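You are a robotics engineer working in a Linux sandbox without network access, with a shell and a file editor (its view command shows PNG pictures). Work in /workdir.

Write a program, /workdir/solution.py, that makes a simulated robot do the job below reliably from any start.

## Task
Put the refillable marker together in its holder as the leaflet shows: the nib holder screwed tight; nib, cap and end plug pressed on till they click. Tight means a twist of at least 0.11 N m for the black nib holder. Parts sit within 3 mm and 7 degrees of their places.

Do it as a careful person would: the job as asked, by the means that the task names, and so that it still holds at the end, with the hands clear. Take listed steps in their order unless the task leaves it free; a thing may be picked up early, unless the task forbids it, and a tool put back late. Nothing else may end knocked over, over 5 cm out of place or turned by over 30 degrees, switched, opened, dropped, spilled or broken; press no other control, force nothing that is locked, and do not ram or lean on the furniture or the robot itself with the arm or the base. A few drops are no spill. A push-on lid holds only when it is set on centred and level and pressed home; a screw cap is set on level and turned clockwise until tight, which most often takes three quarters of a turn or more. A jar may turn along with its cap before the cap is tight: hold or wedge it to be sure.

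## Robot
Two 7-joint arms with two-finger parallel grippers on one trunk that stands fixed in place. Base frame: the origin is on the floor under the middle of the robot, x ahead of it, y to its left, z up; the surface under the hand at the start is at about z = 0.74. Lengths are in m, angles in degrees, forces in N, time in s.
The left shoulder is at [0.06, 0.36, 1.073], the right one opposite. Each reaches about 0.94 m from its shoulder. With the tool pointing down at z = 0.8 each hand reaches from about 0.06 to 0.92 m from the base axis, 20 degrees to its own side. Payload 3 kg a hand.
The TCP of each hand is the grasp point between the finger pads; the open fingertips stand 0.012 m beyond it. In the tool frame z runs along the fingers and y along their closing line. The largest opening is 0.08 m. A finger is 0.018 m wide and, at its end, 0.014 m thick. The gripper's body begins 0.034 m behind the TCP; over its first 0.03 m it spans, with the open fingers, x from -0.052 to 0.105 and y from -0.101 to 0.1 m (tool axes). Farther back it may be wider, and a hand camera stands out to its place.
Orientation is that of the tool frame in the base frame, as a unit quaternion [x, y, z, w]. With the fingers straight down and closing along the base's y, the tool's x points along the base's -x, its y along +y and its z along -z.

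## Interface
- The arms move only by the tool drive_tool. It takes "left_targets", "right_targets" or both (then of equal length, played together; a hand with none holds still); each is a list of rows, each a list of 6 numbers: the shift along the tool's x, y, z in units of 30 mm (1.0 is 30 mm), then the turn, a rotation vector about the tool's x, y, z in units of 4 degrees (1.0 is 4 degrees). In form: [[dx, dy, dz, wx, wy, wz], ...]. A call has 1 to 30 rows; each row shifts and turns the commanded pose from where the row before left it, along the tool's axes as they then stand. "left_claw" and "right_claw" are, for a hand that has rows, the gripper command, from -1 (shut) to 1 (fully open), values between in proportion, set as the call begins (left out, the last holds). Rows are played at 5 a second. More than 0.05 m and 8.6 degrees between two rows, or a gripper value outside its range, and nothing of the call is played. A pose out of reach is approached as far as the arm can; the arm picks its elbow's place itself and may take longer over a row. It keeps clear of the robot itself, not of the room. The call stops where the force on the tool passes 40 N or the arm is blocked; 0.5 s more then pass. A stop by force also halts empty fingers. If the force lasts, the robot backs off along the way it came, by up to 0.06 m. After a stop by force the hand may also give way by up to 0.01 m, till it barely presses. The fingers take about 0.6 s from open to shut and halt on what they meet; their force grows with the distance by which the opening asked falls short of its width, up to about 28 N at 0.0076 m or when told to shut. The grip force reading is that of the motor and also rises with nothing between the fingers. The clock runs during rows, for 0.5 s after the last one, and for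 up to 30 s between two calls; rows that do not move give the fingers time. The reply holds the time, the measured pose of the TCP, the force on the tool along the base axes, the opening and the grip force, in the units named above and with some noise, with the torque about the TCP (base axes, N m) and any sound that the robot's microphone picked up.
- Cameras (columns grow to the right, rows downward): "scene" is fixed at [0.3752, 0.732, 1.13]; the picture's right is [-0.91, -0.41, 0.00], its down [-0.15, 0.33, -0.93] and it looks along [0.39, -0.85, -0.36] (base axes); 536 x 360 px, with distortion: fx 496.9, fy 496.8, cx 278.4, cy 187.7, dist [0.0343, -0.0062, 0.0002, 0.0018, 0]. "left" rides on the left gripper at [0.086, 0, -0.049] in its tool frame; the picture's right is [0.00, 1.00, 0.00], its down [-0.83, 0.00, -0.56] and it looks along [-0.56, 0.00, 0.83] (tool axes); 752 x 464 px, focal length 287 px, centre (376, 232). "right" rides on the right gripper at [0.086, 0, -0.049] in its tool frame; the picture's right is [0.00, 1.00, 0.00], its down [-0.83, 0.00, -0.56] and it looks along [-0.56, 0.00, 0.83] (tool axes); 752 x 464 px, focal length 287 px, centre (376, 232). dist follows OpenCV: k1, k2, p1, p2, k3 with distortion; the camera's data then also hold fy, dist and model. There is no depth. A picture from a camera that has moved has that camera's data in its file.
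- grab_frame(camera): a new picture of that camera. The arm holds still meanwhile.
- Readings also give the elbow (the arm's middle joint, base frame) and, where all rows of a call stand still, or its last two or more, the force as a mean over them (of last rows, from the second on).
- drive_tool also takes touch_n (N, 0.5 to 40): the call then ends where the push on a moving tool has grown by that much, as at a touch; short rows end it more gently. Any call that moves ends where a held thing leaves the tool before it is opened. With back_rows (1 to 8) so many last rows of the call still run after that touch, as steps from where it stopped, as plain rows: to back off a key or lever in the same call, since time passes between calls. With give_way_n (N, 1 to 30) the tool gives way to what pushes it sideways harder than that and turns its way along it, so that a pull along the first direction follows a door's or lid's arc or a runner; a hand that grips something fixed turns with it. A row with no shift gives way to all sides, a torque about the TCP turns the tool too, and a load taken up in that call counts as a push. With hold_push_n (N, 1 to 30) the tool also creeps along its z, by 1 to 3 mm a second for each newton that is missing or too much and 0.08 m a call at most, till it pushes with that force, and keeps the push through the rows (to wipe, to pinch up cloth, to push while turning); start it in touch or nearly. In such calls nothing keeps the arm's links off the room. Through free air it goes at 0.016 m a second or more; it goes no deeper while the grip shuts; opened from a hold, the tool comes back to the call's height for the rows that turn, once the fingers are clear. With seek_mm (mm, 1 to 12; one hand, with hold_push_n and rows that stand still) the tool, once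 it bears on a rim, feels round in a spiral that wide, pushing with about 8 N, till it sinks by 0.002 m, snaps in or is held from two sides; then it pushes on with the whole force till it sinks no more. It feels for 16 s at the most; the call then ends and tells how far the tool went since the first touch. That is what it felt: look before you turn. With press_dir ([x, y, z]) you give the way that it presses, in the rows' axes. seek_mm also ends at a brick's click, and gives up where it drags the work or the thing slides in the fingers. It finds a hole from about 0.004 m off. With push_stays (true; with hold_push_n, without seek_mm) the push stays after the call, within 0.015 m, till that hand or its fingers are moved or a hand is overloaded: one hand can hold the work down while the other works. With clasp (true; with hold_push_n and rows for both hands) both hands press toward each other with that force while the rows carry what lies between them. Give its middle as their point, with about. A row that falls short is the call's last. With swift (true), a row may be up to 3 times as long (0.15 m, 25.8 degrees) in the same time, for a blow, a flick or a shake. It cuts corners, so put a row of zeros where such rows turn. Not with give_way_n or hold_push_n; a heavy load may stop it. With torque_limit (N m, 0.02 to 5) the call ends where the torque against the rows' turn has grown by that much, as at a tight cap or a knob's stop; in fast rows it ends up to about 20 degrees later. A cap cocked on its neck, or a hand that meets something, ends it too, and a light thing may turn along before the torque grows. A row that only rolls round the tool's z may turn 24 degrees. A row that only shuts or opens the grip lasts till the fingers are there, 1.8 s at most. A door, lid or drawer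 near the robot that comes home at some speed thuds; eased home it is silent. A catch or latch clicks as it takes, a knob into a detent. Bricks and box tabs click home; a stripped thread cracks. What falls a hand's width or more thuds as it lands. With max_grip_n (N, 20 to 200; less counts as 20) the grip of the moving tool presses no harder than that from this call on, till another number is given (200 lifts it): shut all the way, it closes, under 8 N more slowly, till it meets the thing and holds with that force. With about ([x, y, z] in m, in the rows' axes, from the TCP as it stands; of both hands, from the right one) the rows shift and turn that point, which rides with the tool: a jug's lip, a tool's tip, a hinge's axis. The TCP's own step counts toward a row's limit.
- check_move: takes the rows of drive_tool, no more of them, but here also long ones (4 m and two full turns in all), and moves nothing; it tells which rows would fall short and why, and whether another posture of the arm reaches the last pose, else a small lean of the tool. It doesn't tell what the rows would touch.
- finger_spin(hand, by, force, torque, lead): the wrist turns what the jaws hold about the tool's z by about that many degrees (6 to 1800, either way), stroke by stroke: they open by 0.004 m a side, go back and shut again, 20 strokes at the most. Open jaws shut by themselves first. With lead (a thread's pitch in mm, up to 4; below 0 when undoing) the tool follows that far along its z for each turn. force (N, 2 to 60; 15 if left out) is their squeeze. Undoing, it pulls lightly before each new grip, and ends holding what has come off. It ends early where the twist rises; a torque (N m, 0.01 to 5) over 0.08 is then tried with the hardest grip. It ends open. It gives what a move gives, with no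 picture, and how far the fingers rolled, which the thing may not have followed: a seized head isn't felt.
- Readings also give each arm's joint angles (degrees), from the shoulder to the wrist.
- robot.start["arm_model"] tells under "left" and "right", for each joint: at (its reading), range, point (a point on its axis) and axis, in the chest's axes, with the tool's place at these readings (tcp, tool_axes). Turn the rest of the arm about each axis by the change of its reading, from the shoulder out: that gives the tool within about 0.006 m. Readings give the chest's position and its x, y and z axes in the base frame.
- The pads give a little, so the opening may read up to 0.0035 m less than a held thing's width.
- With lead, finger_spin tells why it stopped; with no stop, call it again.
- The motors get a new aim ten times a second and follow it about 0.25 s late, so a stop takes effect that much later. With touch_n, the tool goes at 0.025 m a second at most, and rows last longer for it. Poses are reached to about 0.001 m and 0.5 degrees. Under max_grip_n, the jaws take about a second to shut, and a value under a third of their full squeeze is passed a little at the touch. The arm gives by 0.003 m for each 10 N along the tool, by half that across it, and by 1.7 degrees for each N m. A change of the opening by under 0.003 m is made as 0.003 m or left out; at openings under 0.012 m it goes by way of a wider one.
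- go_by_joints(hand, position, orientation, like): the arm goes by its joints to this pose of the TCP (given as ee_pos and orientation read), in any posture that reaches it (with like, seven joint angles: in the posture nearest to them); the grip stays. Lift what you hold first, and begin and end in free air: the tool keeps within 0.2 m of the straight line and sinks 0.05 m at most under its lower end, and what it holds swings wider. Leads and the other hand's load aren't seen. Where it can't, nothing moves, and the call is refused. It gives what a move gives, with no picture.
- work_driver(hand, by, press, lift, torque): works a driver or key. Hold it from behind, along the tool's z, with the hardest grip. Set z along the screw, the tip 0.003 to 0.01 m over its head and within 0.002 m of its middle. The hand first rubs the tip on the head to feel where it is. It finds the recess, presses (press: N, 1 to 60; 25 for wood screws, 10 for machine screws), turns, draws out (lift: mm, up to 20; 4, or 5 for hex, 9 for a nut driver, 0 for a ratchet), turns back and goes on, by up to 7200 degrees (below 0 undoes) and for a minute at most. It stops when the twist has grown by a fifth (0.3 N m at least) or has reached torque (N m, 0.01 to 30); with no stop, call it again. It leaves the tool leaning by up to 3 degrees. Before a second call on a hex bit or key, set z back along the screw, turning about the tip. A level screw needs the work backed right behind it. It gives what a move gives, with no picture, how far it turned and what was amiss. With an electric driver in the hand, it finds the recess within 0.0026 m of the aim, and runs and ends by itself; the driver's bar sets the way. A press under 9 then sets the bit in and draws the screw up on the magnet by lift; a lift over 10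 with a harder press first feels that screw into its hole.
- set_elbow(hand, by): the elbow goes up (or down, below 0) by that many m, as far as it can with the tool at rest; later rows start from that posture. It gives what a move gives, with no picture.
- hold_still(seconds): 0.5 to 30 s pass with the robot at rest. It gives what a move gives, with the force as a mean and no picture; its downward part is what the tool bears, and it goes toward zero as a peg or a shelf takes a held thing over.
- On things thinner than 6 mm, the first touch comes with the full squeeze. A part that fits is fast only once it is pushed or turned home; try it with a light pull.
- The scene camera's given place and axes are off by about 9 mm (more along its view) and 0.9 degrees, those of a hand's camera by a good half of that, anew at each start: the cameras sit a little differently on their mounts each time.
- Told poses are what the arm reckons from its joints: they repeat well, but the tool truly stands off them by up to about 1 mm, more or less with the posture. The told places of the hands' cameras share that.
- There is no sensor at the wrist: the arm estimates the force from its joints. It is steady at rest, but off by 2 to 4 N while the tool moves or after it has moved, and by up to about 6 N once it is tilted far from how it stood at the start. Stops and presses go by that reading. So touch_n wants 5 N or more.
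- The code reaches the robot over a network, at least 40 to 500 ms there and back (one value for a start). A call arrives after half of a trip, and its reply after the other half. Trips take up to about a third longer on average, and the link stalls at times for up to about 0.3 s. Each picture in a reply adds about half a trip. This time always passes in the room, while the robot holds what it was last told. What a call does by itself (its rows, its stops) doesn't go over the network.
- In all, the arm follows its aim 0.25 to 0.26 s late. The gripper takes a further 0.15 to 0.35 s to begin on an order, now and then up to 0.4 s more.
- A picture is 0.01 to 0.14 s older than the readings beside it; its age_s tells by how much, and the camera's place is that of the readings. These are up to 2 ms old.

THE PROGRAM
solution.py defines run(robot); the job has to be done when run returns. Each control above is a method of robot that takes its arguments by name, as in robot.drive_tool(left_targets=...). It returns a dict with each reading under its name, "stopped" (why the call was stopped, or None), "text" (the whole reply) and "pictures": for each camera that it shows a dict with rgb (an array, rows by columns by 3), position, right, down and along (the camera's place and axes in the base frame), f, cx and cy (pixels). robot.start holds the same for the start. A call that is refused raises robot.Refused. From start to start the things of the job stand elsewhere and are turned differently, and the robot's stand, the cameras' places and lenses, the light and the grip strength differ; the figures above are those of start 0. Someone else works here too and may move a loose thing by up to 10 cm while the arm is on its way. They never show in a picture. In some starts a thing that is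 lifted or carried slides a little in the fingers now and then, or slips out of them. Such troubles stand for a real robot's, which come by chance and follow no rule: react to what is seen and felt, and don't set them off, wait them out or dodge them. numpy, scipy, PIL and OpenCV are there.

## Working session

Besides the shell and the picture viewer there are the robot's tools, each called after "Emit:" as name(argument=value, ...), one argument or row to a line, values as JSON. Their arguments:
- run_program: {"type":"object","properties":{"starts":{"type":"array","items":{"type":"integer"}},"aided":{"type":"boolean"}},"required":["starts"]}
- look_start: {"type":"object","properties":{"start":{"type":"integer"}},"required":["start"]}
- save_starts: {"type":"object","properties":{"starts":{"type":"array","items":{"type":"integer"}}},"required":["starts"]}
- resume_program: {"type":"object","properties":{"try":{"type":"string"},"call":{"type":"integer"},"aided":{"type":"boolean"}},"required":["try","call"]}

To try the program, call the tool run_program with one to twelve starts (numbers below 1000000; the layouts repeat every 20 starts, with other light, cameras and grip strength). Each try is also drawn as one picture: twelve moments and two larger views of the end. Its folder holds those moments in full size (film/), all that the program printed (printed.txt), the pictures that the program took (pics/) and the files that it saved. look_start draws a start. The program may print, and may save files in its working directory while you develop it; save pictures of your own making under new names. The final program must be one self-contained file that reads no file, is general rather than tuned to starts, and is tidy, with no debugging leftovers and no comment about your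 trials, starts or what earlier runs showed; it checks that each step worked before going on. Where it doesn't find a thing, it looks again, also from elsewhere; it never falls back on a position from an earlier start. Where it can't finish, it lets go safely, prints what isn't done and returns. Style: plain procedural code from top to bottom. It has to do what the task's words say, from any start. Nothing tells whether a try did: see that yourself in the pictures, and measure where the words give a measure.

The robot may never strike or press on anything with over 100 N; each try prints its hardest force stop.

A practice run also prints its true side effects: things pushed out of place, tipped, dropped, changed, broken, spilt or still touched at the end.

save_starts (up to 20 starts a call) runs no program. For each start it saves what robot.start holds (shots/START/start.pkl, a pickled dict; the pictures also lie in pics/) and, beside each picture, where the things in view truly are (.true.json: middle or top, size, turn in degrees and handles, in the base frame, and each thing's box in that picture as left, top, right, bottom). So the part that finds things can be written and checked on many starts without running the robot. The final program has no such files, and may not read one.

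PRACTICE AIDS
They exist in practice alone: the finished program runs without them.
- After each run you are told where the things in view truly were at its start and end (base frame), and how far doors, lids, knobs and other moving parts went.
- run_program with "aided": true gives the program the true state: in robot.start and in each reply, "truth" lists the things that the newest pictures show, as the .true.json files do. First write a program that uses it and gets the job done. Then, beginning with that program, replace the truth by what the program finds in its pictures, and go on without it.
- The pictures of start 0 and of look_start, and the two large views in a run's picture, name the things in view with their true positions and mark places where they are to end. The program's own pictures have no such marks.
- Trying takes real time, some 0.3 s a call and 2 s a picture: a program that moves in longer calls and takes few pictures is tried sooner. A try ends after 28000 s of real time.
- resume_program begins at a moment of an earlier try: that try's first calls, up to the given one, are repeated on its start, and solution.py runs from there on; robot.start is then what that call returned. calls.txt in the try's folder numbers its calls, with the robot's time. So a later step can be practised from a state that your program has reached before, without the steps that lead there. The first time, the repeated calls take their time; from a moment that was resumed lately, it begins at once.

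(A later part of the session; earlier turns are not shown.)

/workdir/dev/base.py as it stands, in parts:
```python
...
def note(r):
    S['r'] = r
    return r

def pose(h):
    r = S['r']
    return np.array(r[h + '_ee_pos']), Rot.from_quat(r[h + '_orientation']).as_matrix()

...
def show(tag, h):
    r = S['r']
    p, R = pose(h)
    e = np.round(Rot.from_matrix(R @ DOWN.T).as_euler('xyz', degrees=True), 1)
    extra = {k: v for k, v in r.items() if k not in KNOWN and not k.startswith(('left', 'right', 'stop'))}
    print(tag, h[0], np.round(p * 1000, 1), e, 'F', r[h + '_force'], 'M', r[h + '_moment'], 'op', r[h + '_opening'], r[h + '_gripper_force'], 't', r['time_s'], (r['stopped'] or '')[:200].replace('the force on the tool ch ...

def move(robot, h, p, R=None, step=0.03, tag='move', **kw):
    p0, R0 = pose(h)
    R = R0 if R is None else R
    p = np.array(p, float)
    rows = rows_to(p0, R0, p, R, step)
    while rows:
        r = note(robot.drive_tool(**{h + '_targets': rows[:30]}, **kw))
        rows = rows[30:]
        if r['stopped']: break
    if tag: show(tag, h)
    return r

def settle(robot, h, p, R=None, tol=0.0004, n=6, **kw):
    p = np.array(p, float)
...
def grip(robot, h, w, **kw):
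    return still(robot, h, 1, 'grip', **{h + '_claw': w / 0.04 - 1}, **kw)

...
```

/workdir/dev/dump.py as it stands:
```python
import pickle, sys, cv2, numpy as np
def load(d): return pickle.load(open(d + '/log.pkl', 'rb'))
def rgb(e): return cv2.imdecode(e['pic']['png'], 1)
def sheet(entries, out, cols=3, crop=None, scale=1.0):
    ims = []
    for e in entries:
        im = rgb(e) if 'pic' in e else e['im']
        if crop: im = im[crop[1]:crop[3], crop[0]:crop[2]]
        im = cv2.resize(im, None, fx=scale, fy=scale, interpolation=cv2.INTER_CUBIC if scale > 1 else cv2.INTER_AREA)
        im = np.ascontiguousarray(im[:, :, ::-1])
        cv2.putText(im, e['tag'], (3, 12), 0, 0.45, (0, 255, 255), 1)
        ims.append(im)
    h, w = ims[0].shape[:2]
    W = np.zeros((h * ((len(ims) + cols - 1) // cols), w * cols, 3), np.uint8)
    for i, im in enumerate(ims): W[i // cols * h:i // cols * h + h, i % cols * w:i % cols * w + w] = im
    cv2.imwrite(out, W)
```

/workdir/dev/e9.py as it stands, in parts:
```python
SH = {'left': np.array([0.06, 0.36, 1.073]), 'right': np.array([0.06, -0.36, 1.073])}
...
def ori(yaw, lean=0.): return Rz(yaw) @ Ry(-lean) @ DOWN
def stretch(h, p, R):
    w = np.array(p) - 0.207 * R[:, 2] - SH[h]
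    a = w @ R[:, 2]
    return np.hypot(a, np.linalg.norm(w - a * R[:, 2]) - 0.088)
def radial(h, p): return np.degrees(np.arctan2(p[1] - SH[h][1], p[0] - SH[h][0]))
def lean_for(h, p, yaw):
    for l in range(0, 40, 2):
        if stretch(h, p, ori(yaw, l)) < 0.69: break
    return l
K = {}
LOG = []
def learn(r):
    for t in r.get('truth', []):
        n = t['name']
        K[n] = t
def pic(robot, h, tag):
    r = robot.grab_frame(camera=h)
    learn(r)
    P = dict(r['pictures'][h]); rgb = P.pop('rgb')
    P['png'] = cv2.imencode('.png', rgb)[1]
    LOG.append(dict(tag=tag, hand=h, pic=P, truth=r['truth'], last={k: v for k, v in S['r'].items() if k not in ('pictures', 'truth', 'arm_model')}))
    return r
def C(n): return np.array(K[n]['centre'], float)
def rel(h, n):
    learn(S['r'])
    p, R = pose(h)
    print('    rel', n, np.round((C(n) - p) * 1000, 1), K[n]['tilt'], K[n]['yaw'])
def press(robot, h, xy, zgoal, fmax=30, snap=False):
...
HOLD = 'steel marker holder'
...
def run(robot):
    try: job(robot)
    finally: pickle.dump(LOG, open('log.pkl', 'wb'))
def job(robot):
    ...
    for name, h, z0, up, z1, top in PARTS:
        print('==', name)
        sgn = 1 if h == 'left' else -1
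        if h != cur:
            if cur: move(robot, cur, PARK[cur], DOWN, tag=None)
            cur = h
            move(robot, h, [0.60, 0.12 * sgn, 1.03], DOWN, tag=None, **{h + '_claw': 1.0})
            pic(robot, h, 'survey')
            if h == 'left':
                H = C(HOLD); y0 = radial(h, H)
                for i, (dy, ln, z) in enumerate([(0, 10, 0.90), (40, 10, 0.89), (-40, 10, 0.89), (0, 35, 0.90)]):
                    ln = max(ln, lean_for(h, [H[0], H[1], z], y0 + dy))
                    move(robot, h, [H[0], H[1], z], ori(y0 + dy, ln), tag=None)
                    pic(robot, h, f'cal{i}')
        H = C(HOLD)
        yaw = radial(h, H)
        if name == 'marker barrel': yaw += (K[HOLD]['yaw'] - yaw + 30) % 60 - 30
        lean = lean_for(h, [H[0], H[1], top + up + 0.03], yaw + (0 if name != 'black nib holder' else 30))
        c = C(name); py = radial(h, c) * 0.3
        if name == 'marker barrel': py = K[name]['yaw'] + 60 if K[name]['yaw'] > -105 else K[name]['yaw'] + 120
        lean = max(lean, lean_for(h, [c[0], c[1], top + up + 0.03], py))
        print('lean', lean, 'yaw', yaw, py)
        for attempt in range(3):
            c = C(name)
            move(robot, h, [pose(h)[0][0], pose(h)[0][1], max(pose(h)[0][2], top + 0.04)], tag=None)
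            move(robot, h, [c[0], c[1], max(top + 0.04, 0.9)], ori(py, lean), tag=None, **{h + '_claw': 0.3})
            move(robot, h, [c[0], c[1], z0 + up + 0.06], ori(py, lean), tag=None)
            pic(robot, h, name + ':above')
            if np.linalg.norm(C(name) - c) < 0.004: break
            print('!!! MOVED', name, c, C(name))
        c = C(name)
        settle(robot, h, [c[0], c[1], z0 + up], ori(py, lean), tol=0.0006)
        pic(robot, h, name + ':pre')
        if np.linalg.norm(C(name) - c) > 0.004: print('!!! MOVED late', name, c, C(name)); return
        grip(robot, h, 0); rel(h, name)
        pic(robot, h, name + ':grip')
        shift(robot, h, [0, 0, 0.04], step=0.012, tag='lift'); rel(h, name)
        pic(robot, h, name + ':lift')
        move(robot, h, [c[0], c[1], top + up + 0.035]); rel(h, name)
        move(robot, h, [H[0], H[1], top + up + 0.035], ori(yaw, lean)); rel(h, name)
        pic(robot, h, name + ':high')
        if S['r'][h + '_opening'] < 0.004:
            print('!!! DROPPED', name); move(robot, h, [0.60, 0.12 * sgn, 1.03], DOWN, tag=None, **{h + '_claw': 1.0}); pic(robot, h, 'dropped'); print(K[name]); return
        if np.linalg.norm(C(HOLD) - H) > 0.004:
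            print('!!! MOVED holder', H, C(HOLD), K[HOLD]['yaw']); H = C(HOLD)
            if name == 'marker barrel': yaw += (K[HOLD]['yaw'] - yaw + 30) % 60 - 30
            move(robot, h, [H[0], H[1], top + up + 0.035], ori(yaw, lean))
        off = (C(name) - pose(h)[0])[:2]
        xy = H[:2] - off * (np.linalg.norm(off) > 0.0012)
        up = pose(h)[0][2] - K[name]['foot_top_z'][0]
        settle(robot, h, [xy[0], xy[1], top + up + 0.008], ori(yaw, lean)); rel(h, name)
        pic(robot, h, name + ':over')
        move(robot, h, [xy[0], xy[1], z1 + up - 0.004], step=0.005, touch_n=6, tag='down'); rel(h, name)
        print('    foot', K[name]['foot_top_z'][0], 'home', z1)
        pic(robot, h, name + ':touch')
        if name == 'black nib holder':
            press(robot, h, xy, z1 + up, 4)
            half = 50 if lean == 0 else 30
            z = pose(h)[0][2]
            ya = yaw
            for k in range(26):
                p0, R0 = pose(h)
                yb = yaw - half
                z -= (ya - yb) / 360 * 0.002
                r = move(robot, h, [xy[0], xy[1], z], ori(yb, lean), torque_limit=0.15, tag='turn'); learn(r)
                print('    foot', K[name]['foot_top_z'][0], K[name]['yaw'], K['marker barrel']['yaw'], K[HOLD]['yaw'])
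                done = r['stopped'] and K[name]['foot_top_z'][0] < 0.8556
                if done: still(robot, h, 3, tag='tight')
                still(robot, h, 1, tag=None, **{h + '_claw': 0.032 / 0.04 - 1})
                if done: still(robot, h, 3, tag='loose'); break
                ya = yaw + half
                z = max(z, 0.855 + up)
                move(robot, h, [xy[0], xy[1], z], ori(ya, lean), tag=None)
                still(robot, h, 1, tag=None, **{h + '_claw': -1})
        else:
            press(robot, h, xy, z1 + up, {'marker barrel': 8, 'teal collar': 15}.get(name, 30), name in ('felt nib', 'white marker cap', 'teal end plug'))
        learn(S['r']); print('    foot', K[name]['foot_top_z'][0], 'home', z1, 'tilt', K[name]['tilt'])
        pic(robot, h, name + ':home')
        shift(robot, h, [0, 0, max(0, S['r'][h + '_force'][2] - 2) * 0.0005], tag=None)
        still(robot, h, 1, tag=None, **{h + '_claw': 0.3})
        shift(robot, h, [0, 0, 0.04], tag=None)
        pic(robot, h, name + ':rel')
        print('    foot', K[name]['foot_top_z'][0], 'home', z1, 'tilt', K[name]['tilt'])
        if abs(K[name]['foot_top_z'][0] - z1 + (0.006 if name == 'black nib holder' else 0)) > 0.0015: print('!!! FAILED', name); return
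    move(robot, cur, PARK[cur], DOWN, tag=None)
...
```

View /workdir/m1.png

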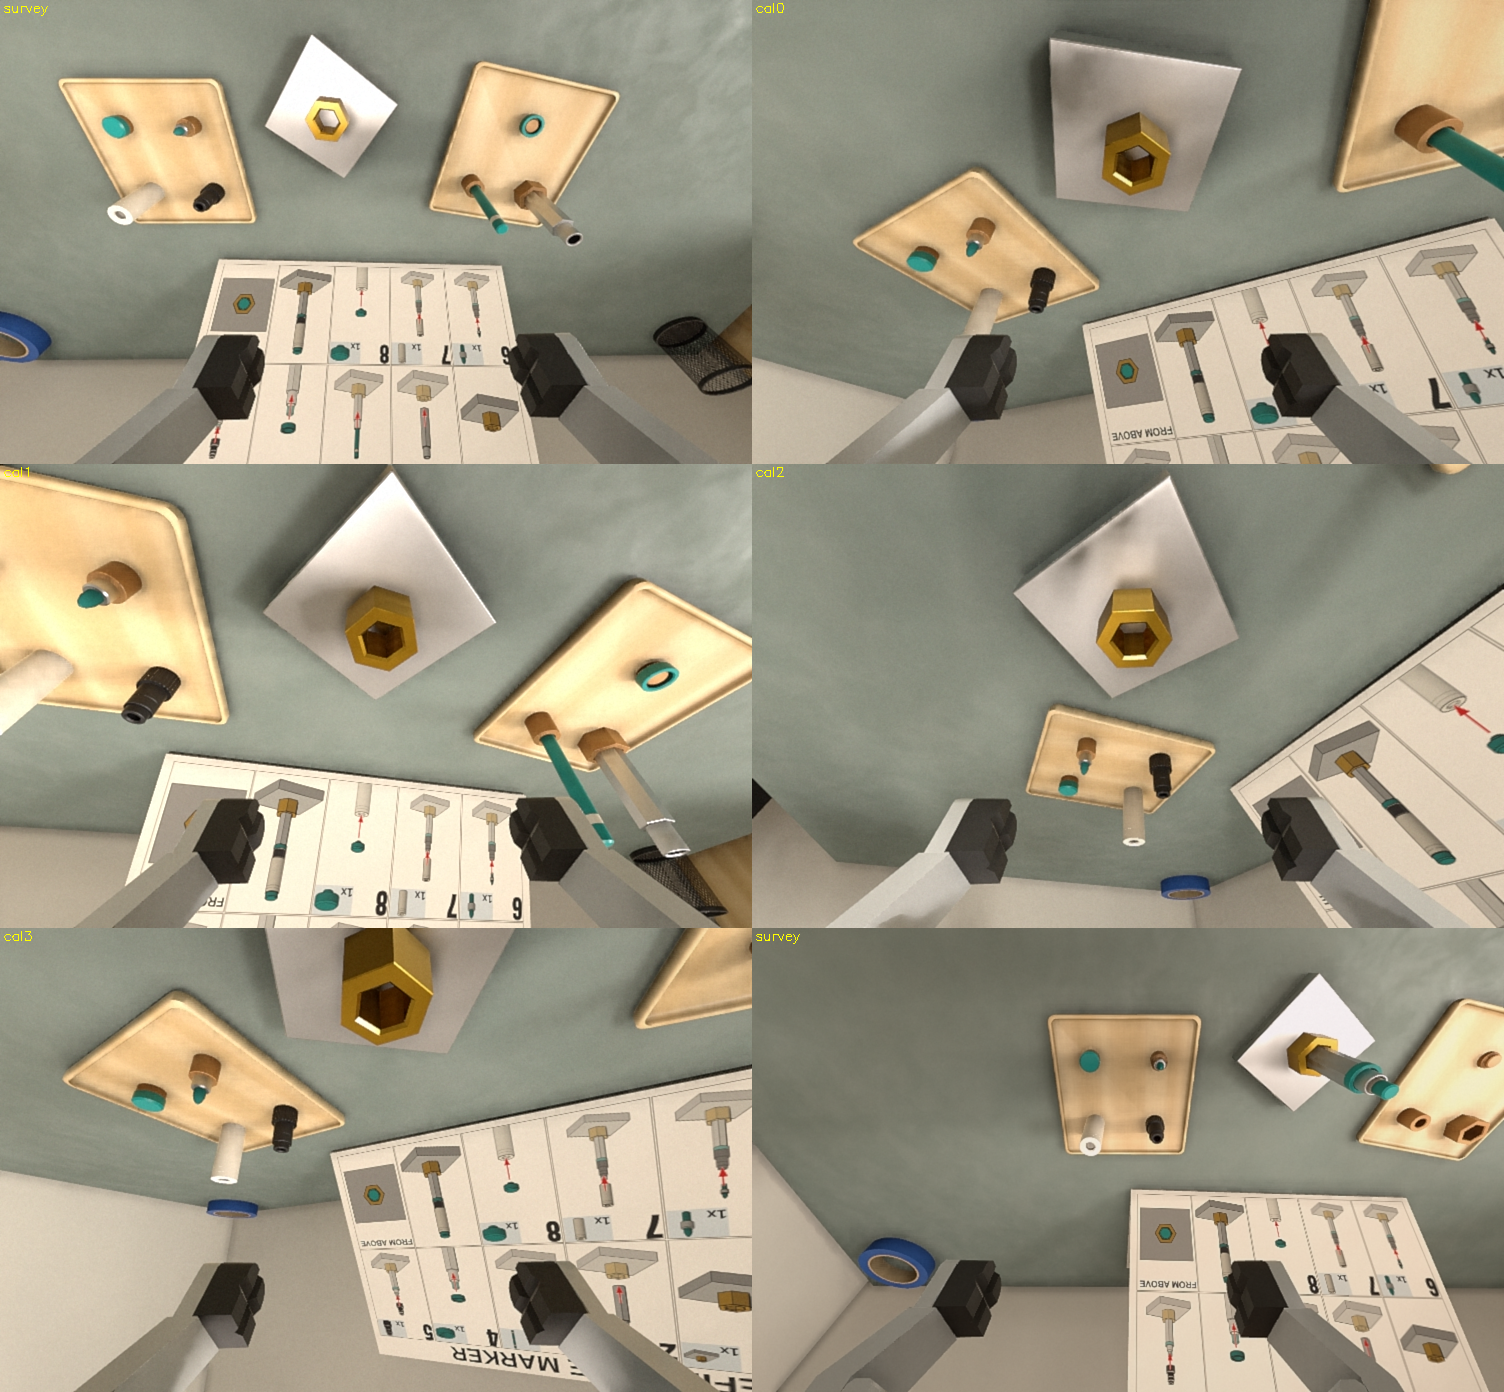

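View /workdir/m2.png

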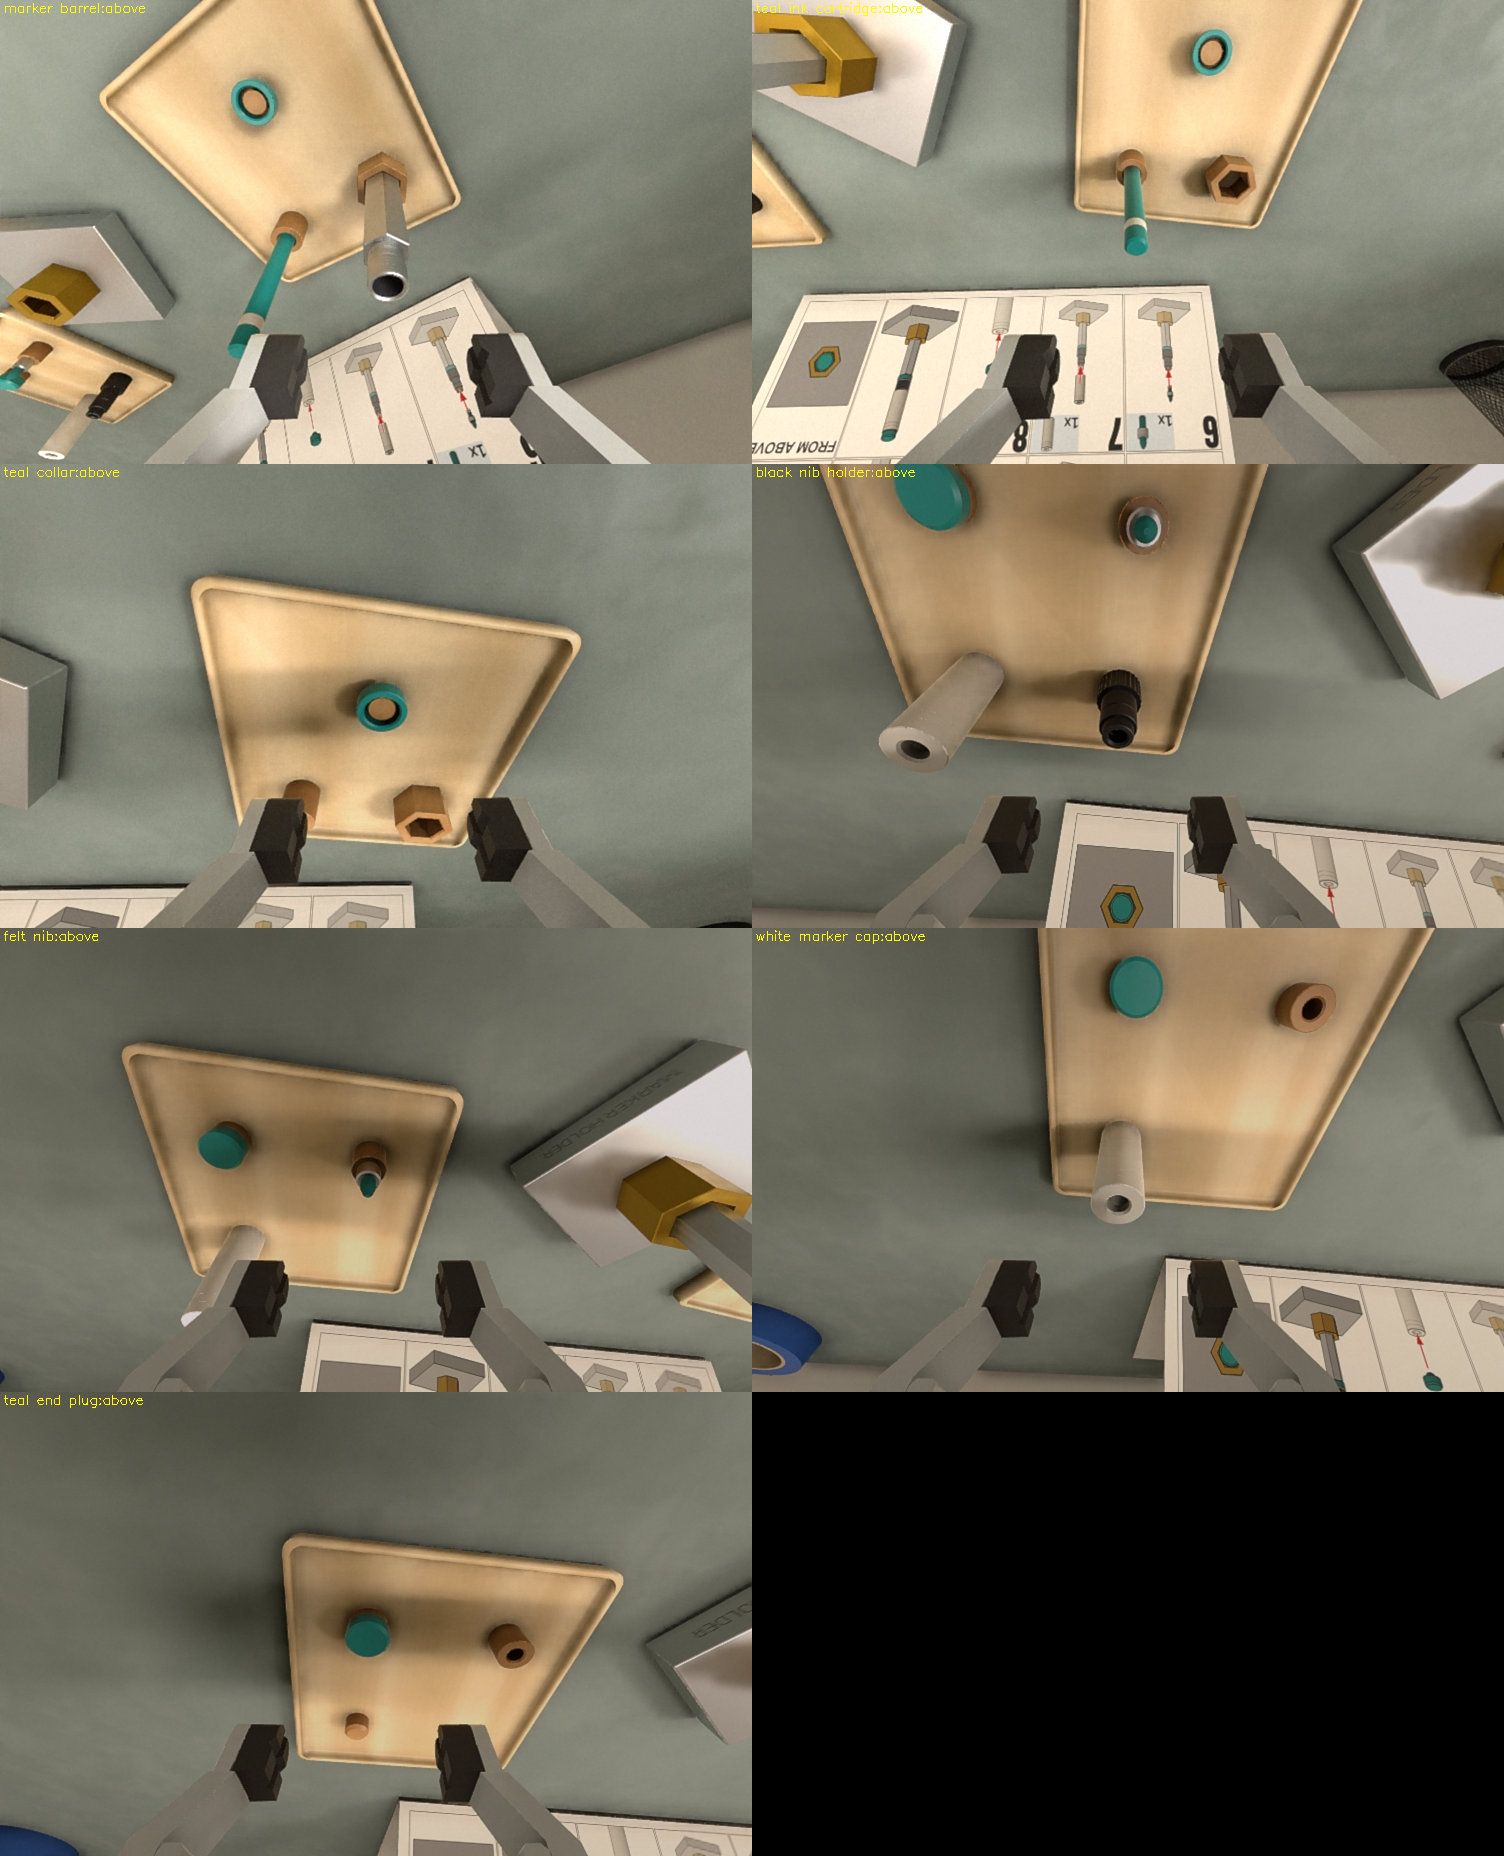

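```bash
cd /workdir && python -c "
import sys; sys.path.insert(0,'dev')
from dump import *
L=load('runs/010_start22')
sheet([e for e in L if e['tag'].split(':')[-1] in ('pre','high','over','rel')],'m1.png',4,crop=(256,120,496,464),scale=1.0)
names=['marker barrel','teal ink cartridge','teal collar','black nib holder','felt nib','white marker cap','teal end plug']
sheet([e for t in ('pre','over','rel') for e in L if e['tag'].split(':')[-1]==t],'m1.png',7,crop=(306,120,456,464),scale=1.7)
"
```

```text
(no output)
```

View /workdir/m1.png

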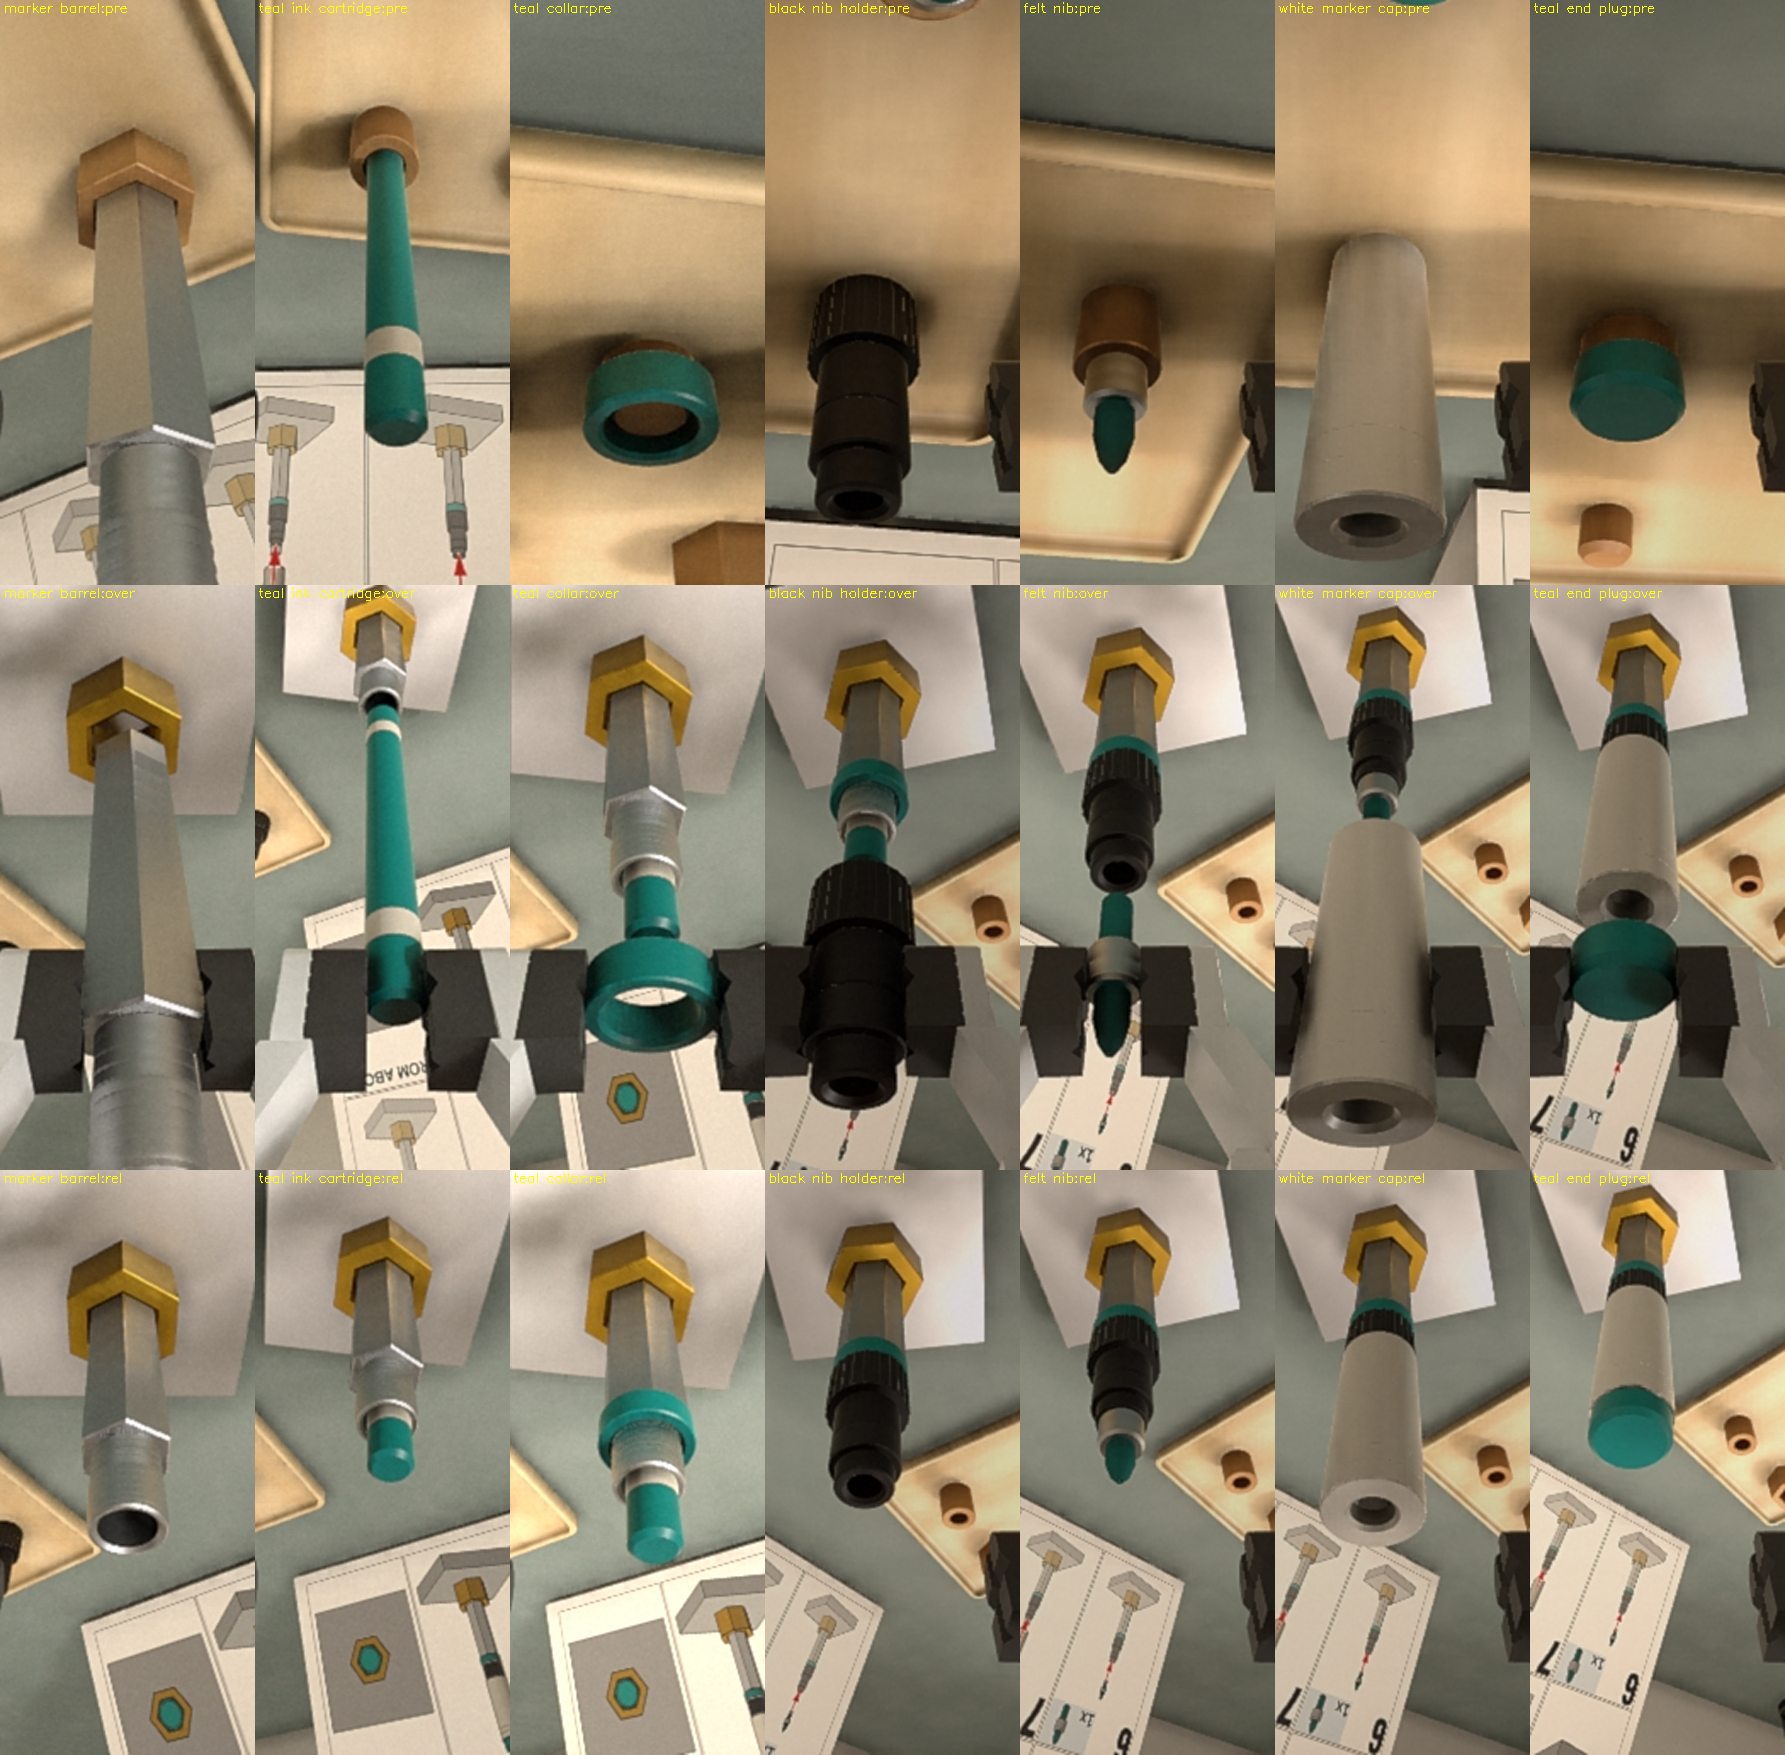

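```bash
cd /workdir && cat > dev/t1.py <<'EOF'
import json, numpy as np, glob
exec(open('dev/base.py').read()); exec(open('dev/e9.py').read())
def lf(h,p,yaw,lim):
    for l in range(0,40):
        if stretch(h,p,ori(yaw,l))<lim: break
    return l
for s in range(20):
    T={}
    for f in glob.glob(f'shots/{s}/pics/*.true.json'):
        d=json.load(open(f))
        d=d if isinstance(d,list) else d.get('things',d)
        for t in d: T[t['name']]=t
    H=np.array(T[HOLD]['centre'])
    out=[]
    for lim in (0.705,0.712):
        yl=radial('left',H); yb=yl+(T[HOLD]['yaw']-yl+30)%60-30; yr=radial('right',H)
        out.append([lf('left',[H[0],H[1],0.90],yb,lim), lf('left',[H[0],H[1],0.99],yl,lim), lf('right',[H[0],H[1],0.93],yr,lim), lf('right',[H[0],H[1],0.89],yr+30,lim), lf('right',[H[0],H[1],0.98],yr,lim)])
    print(s,H[:2],T[HOLD]['yaw'],out, 'nh',T['black nib holder']['centre'][:2], round(np.hypot(*(np.array(T['black nib holder']['centre'])-SH['right'])[:2]),3), 'bar',T['marker barrel']['centre'][:2], T['marker barrel']['yaw'], 'leaf', [t['centre'] for n,t in T.items() if 'leaflet' in n])
print(T.keys())
EOF
python dev/t1.py; cat runs/010_start17/printed.txt | cut -c1-220 | sed -n 1,200p | grep -v "^    " | sed -n 20,60p
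```

```text
0 [0.698 0.084] -163.0 [[0, 0, 0, 0, 0], [0, 0, 0, 0, 0]] nh [0.729, -0.082] 0.724 bar [0.734, 0.302] -111.0 leaf []
1 [0.585 0.016] -17.0 [[0, 0, 0, 0, 0], [0, 0, 0, 0, 0]] nh [0.679, -0.132] 0.66 bar [0.67, 0.244] -88.0 leaf [[0.906, -0.048, 0.873]]
2 [0.586 0.071] -36.0 [[0, 0, 0, 0, 0], [0, 0, 0, 0, 0]] nh [0.679, -0.082] 0.679 bar [0.681, 0.31] -100.0 leaf [[0.893, 0.096, 0.873]]
3 [0.649 0.019] 89.0 [[0, 0, 0, 0, 0], [0, 0, 0, 0, 0]] nh [0.687, -0.164] 0.657 bar [0.686, 0.262] -104.0 leaf [[0.868, 0.139, 0.873]]
4 [0.598 0.079] 109.0 [[0, 0, 0, 0, 0], [0, 0, 0, 0, 0]] nh [0.679, -0.082] 0.679 bar [0.666, 0.325] -75.0 leaf [[0.885, 0.0, 0.873]]
5 [ 0.782 -0.037] -101.0 [[10, 12, 1, 0, 2], [8, 10, 0, 0, 1]] nh [0.779, -0.182] 0.741 bar [0.763, 0.224] -69.0 leaf []
6 [0.649 0.071] 63.0 [[0, 0, 0, 0, 0], [0, 0, 0, 0, 0]] nh [0.679, -0.082] 0.679 bar [0.677, 0.32] -89.0 leaf []
7 [ 0.694 -0.003] -67.0 [[0, 0, 0, 0, 0], [0, 0, 0, 0, 0]] nh [0.679, -0.132] 0.66 bar [0.679, 0.248] -90.0 leaf [[0.909, -0.091, 0.873]]
8 [0.794 0.029] 73.0 [[4, 7, 12, 13, 13], [2, 5, 10, 11, 11]] nh [0.779, -0.132] 0.754 bar [0.77, 0.264] -88.0 leaf []
9 [ 0.603 -0.026] -26.0 [[0, 0, 0, 0, 0], [0, 0, 0, 0, 0]] nh [0.679, -0.182] 0.644 bar [0.671, 0.194] -81.0 leaf [[0.876, -0.019, 0.873]]
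10 [0.697 0.062] 14.0 [[0, 0, 0, 0, 0], [0, 0, 0, 0, 0]] nh [0.678, -0.084] 0.677 bar [0.675, 0.323] -95.0 leaf [[0.885, 0.113, 0.873]]
11 [ 0.644 -0.041] 53.0 [[0, 0, 0, 0, 0], [0, 0, 0, 0, 0]] nh [0.729, -0.182] 0.692 bar [0.727, 0.195] -86.0 leaf [[0.922, -0.162, 0.873]]
12 [ 0.665 -0.101] 171.0 [[0, 0, 0, 0, 0], [0, 0, 0, 0, 0]] nh [0.73, -0.232] 0.682 bar [0.731, 0.166] -92.0 leaf []
13 [0.58  0.015] -164.0 [[0, 0, 0, 0, 0], [0, 0, 0, 0, 0]] nh [0.679, -0.132] 0.66 bar [0.674, 0.249] -92.0 leaf []
14 [ 0.696 -0.025] -167.0 [[0, 0, 0, 0, 0], [0, 0, 0, 0, 0]] nh [0.679, -0.182] 0.644 bar [0.673, 0.22] -83.0 leaf [[0.904, 0.003, 0.873]]
15 [0.699 0.039] -134.0 [[0, 0, 0, 0, 0], [0, 0, 0, 0, 0]] nh [0.729, -0.132] 0.707 bar [0.729, 0.248] -90.0 leaf [[0.968, 0.11, 0.873]]
16 [0.664 0.028] -156.0 [[0, 0, 0, 0, 0], [0, 0, 0, 0, 0]] nh [0.679, -0.132] 0.66 bar [0.68, 0.274] -89.0 leaf []
17 [0.741 0.141] 15.0 [[0, 0, 16, 19, 18], [0, 0, 14, 16, 15]] nh [0.732, -0.029] 0.749 bar [0.727, 0.371] -98.0 leaf []
18 [0.716 0.023] -3.0 [[0, 0, 0, 0, 0], [0, 0, 0, 0, 0]] nh [0.733, -0.127] 0.712 bar [0.729, 0.248] -90.0 leaf [[0.928, -0.004, 0.873]]
19 [0.591 0.043] 140.0 [[0, 0, 0, 0, 0], [0, 0, 0, 0, 0]] nh [0.684, -0.146] 0.66 bar [0.679, 0.265] -100.0 leaf [[0.868, 0.043, 0.873]]
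dict_keys(['steel marker holder', 'marker barrel', 'teal ink cartridge', 'teal collar', 'black nib holder', 'felt nib', 'white marker cap', 'teal end plug', 'barrel tray', 'nib tray', 'marker leaflet'])
down l [741.9 140.9 972.7] [  0.1  -0.1 -17.9] F [0.4, 0.0, 0.6] M [-0.09, -0.18, 0.18] op 0.01 41.8 t 63.5 stopped in row 5 (left hand): TOUCH 
press10 goal 0.8841 l [741.6 141.3 882.5] [  0.1  -1.1 -17.9] F [-1.0, -1.8, 30.6] M [0.36, -0.2, 0.15] op 0.01 42.1 t 78.9  
None l [739.4 141.8 882.8] [  0.1  -0.7 -17.8] F [-0.3, -2.0, 0.9] M [0.43, -0.01, 0.07] op 0.0522 0.1 t 82.1  
== teal collar
lean 0 yaw -17.827058853083276 -0.49936113341488275
settle0 l [645.3 343.  759.7] [ 0.  -0.1 -0.5] F [0.8, 0.9, 0.7] M [-0.13, -0.09, 0.08] op 0.0522 0.0 t 90.0  
grip l [645.2 343.3 759.6] [ 0.  -0.1 -0.5] F [1.0, 1.6, 1.1] M [-0.1, -0.02, 0.01] op 0.0226 41.9 t 92.0  
lift l [645.3 343.4 800.2] [ 0.  -0.1 -0.5] F [0.2, -0.8, 0.5] M [0.1, -0.09, 0.06] op 0.0226 42.5 t 93.8  
move l [644.5 342.9 926.4] [ 0.   0.  -0.5] F [-0.3, 0.2, 0.7] M [-0.05, -0.16, -0.03] op 0.0226 42.5 t 95.9  
move l [740.9 141.  928. ] [ -0.1  -0.2 -17.8] F [-0.2, -0.7, -0.7] M [0.24, -0.16, -0.04] op 0.0226 41.7 t 98.2  
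settle5 l [741.1 140.6 899.9] [  0.2   0.1 -17.8] F [0.4, -0.2, 0.0] M [-0.08, 0.05, -0.12] op 0.0226 42.1 t 104.2  
down l [741.8 141.5 860.9] [  0.1   0.1 -17.8] F [0.3, -1.3, 2.1] M [0.28, -0.17, 0.06] op 0.0226 42.1 t 107.3 stopped in row 10 (left hand): TOUCH 
press4 goal 0.8570 l [742.  140.4 860.3] [ -0.   -0.6 -17.8] F [0.5, -1.6, 16.0] M [-0.01, 0.08, 0.09] op 0.0226 41.9 t 112.3  
None l [740.3 141.  860.7] [  0.1  -0.2 -17.8] F [1.0, 0.5, -0.7] M [-0.07, 0.02, 0.04] op 0.0514 0.1 t 115.3  
== black nib holder
lean 26 yaw 36.341278767633014 7.866897265715837
settle5 r [734.3 -30.  778.8] [ -1.6 -25.4   8.2] F [2.1, -0.9, 2.8] M [0.04, 0.31, 0.15] op 0.0522 0.1 t 133.7 stopped in row 1 (right hand): the force on the tool passed its limit at 40 N (the readings are from after t
grip r [733.2 -28.2 779.5] [ -0.4 -25.7   7.8] F [0.7, -0.3, 3.1] M [-0.14, 0.2, 0.2] op 0.017 42.0 t 135.7  
lift r [732.9 -28.6 818.3] [ -0.2 -25.7   7.7] F [1.5, 1.2, 0.0] M [-0.15, 0.13, 0.16] op 0.017 42.2 t 137.6  
move r [732.4 -28.5 946.5] [ -0.1 -25.6   7.7] F [0.3, -0.7, -0.6] M [0.08, -0.06, 0.16] op 0.017 41.9 t 139.7  
move r [740.6 141.  947. ] [ -0.3 -25.9  36.5] F [1.7, -1.2, -0.4] M [0.09, -0.08, 0.31] op 0.017 42.1 t 141.6  
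settle5 r [741.1 141.7 925.3] [  0.  -25.9  36.2] F [0.8, -0.8, 0.4] M [-0.09, 0.05, 0.26] op 0.017 41.8 t 147.6  
down r [741.2 140.9 895.1] [ -0.1 -25.9  36.7] F [0.6, 0.1, 2.7] M [-0.03, 0.0, 0.21] op 0.017 41.6 t 150.3 stopped in row 7 (right hand): TOUCH 
press0 goal 0.8960 r [741.2 141.  895. ] [ -0.1 -25.9  36.7] F [0.4, 0.0, 5.4] M [-0.09, 0.07, 0.2] op 0.017 42.0 t 151.6  
turn r [741.1 141.2 895. ] [ -0.  -25.9   6.2] F [0.6, -0.1, 3.8] M [-0.21, -0.01, 0.19] op 0.017 41.7 t 153.4  
None r [740.8 141.1 892.7] [  0.  -25.9   6.1] F [0.3, 0.5, 0.8] M [-0.1, 0.03, 0.17] op 0.0322 0.1 t 154.7  
None r [741.3 141.  895.2] [ -0.2 -26.1  66.4] F [0.4, -0.5, 0.0] M [0.07, -0.13, 0.24] op 0.0174 42.2 t 158.8  
turn r [741.  141.3 895.1] [  0.  -26.    6.5] F [0.9, -1.1, 3.1] M [-0.12, 0.0, 0.24] op 0.0174 41.9 t 161.3  
None r [740.9 141.1 893.9] [ -0.2 -25.6   6.6] F [0.9, 0.1, 0.6] M [0.0, 0.01, 0.18] op 0.0322 0.0 t 162.6  
None r [740.5 140.2 894.6] [  0.  -26.4  66.2] F [0.4, -0.5, -0.5] M [0.13, -0.05, 0.28] op 0.0174 41.9 t 166.4  
turn r [740.9 141.6 894.4] [  0.1 -26.    6. ] F [0.1, -1.7, -0.6] M [0.01, -0.03, 0.28] op 0.0174 41.7 t 169.0  
None r [741.  141.6 894.5] [  0.1 -26.2   6.1] F [0.3, -1.0, -0.6] M [0.03, -0.04, 0.26] op 0.0322 0.0 t 170.3  
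None r [741.6 141.1 894.5] [  0.1 -25.9  66.5] F [0.2, -0.3, 1.3] M [0.0, -0.11, 0.13] op 0.017 42.2 t 174.1  
turn r [741.3 141.2 894.5] [  0.  -26.1  37.1] F [1.4, -0.1, 0.9] M [-0.15, -0.02, 0.33] op 0.017 42.0 t 176.1 stopped in row 5 (right hand): the torque grew by the amount asked; the commanded pose is now the measured on
None r [741.2 141.2 894.5] [  0.  -26.1  37.1] F [1.3, 0.1, 0.8] M [-0.09, -0.02, 0.33] op 0.0322 0.0 t 177.2  
None r [741.  140.6 893.8] [ -0.3 -26.   66.3] F [-0.4, 0.0, 1.3] M [-0.04, -0.19, 0.27] op 0.0174 42.0 t 180.3  
turn r [741.4 140.6 893.7] [  0.  -25.9   6.5] F [-0.4, -1.6, 0.9] M [0.03, -0.07, 0.25] op 0.0174 42.1 t 182.8  
None r [741.4 140.7 893.8] [  0.  -25.9   6.5] F [-0.5, -1.3, 1.0] M [0.07, -0.08, 0.25] op 0.0322 0.0 t 184.0  
None r [741.2 140.9 893.6] [  0.4 -26.1  66.3] F [0.1, -0.7, -0.2] M [0.13, -0.04, 0.32] op 0.0174 42.1 t 187.9  
turn r [741.  141.8 893.6] [ -0.2 -26.2   6.4] F [-0.1, 1.1, 1.3] M [0.08, -0.05, 0.29] op 0.0174 42.0 t 190.4  
None r [741.2 141.1 893.5] [ -0.3 -26.3   6.4] F [-0.5, -0.2, 0.7] M [0.08, -0.17, 0.31] op 0.0322 0.0 t 191.6  
```

```bash
cd /workdir && python - <<'EOF'
s=open('dev/e9.py').read()
s=s.replace("for l in range(0, 40, 2):\n        if stretch(h, p, ori(yaw, l)) < 0.69: break","for l in range(0, 40):\n        if stretch(h, p, ori(yaw, l)) < 0.71: break")
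s=s.replace("""            if h == 'left':
                H = C(HOLD); y0 = radial(h, H)
                for i, (dy, ln, z) in enumerate([(0, 10, 0.90), (40, 10, 0.89), (-40, 10, 0.89), (0, 35, 0.90)]):
                    ln = max(ln, lean_for(h, [H[0], H[1], z], y0 + dy))
                    move(robot, h, [H[0], H[1], z], ori(y0 + dy, ln), tag=None)
                    pic(robot, h, f'cal{i}')
""","""            H = C(HOLD); y0 = radial(h, H)
            zc = 0.90 if h == 'left' else 0.925
            for i, (dy, ln, z) in enumerate([(0, 0, zc + 0.05), (45, 10, zc), (-45, 10, zc), (0, 25, zc + 0.02)]):
                ln = max(ln, lean_for(h, [H[0], H[1], z], y0 + dy))
                move(robot, h, [H[0], H[1], z], ori(y0 + dy, ln), tag=None)
                pic(robot, h, f'cal{i}')
""")
s=s.replace("""        print('lean', lean, 'yaw', yaw, py)
""","""        if name == 'black nib holder' and lean > 5: py = -30
        up += 0.009 * np.sin(np.radians(lean))
        carry = max(top, 0.853 if name == 'marker barrel' else 0) + up + 0.02
        print('lean', lean, 'yaw', round(yaw), round(py))
""")
s=s.replace("top + up + 0.035]); rel","carry]); rel").replace("[H[0], H[1], top + up + 0.035]","[H[0], H[1], carry]")
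a=s.index("            half = 50"); b=s.index("        else:\n            press(robot, h, xy, z1 + up, {")
s=s[:a]+"""            half = 50 if lean == 0 else 30
            z = pose(h)[0][2]
            ya = yaw
            for k in range(26):
                yb = yaw - half
                z -= (ya - yb) / 360 * 0.002
                r = move(robot, h, [xy[0], xy[1], z], ori(yb, lean), tag=None); learn(r)
                a = note(robot.drive_tool(right_targets=[[0] * 6] * 3))
                pic(robot, h, f'screw{k}') if k % 3 == 0 else None
                note(robot.drive_tool(right_targets=[[0] * 6], right_claw=0.028 / 0.04 - 1))
                b = note(robot.drive_tool(right_targets=[[0] * 6] * 3))
                tw = a['right_moment'][2] - b['right_moment'][2]
                print('  stroke', k, 'tw %.2f' % tw, a['right_force'], 'foot', K[name]['foot_top_z'][0], K[name]['yaw'], K['marker barrel']['yaw'], K[HOLD]['yaw'], r['stopped'] or '', r.get('heard') or '')
                if tw > 0.13 and K[name]['foot_top_z'][0] < 0.8556: break
                ya = yaw + half
                z = max(z, 0.855 + up)
                move(robot, h, [xy[0], xy[1], z], ori(ya, lean), tag=None)
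                note(robot.drive_tool(right_targets=[[0] * 6], right_claw=-1, max_grip_n=22))
"""+s[b:]
s=s.replace("""        grip(robot, h, 0); rel(h, name)""","""        grip(robot, h, 0, max_grip_n=22 if name == 'black nib holder' else 200); rel(h, name); o0 = C(name) - pose(h)[0]; R0 = pose(h)[1]""")
s=s.replace("""        pic(robot, h, name + ':over')""","""        pic(robot, h, name + ':over')
        sl = pose(h)[1].T @ (C(name) - pose(h)[0]) - R0.T @ o0
        if np.linalg.norm(sl) > 0.002 or K[name]['tilt'] > 2: print('!!! SLID', name, np.round(sl * 1000, 1), K[name]['tilt'])""")
s=s.replace("""    try: job(robot)
    finally: pickle.dump(LOG, open('log.pkl', 'wb'))""","""    import builtins
    global print
    out = open('full.txt', 'w')
    def print(*a):
        builtins.print(*a, file=out)
        t = ' '.join(map(str, a))
        if '!!!' in t or 'DONE' in t or 'limit at' in t or 'blocked' in t or 'fell short' in t: builtins.print(t[:160])
    try: job(robot)
    finally: pickle.dump(LOG, open('log.pkl', 'wb')); out.close()""")
open('dev/e10.py','w').write(s)
b=open('dev/base.py').read().replace("    if tag: show(tag, h)\n    return r\n\ndef settle","    if tag or r['stopped']: show(tag, h)\n    return r\n\ndef settle")
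open('dev/base.py','w').write(b)
EOF
cat dev/base.py dev/e10.py > solution.py; python -c "import solution"
```

```text
(no output)
```

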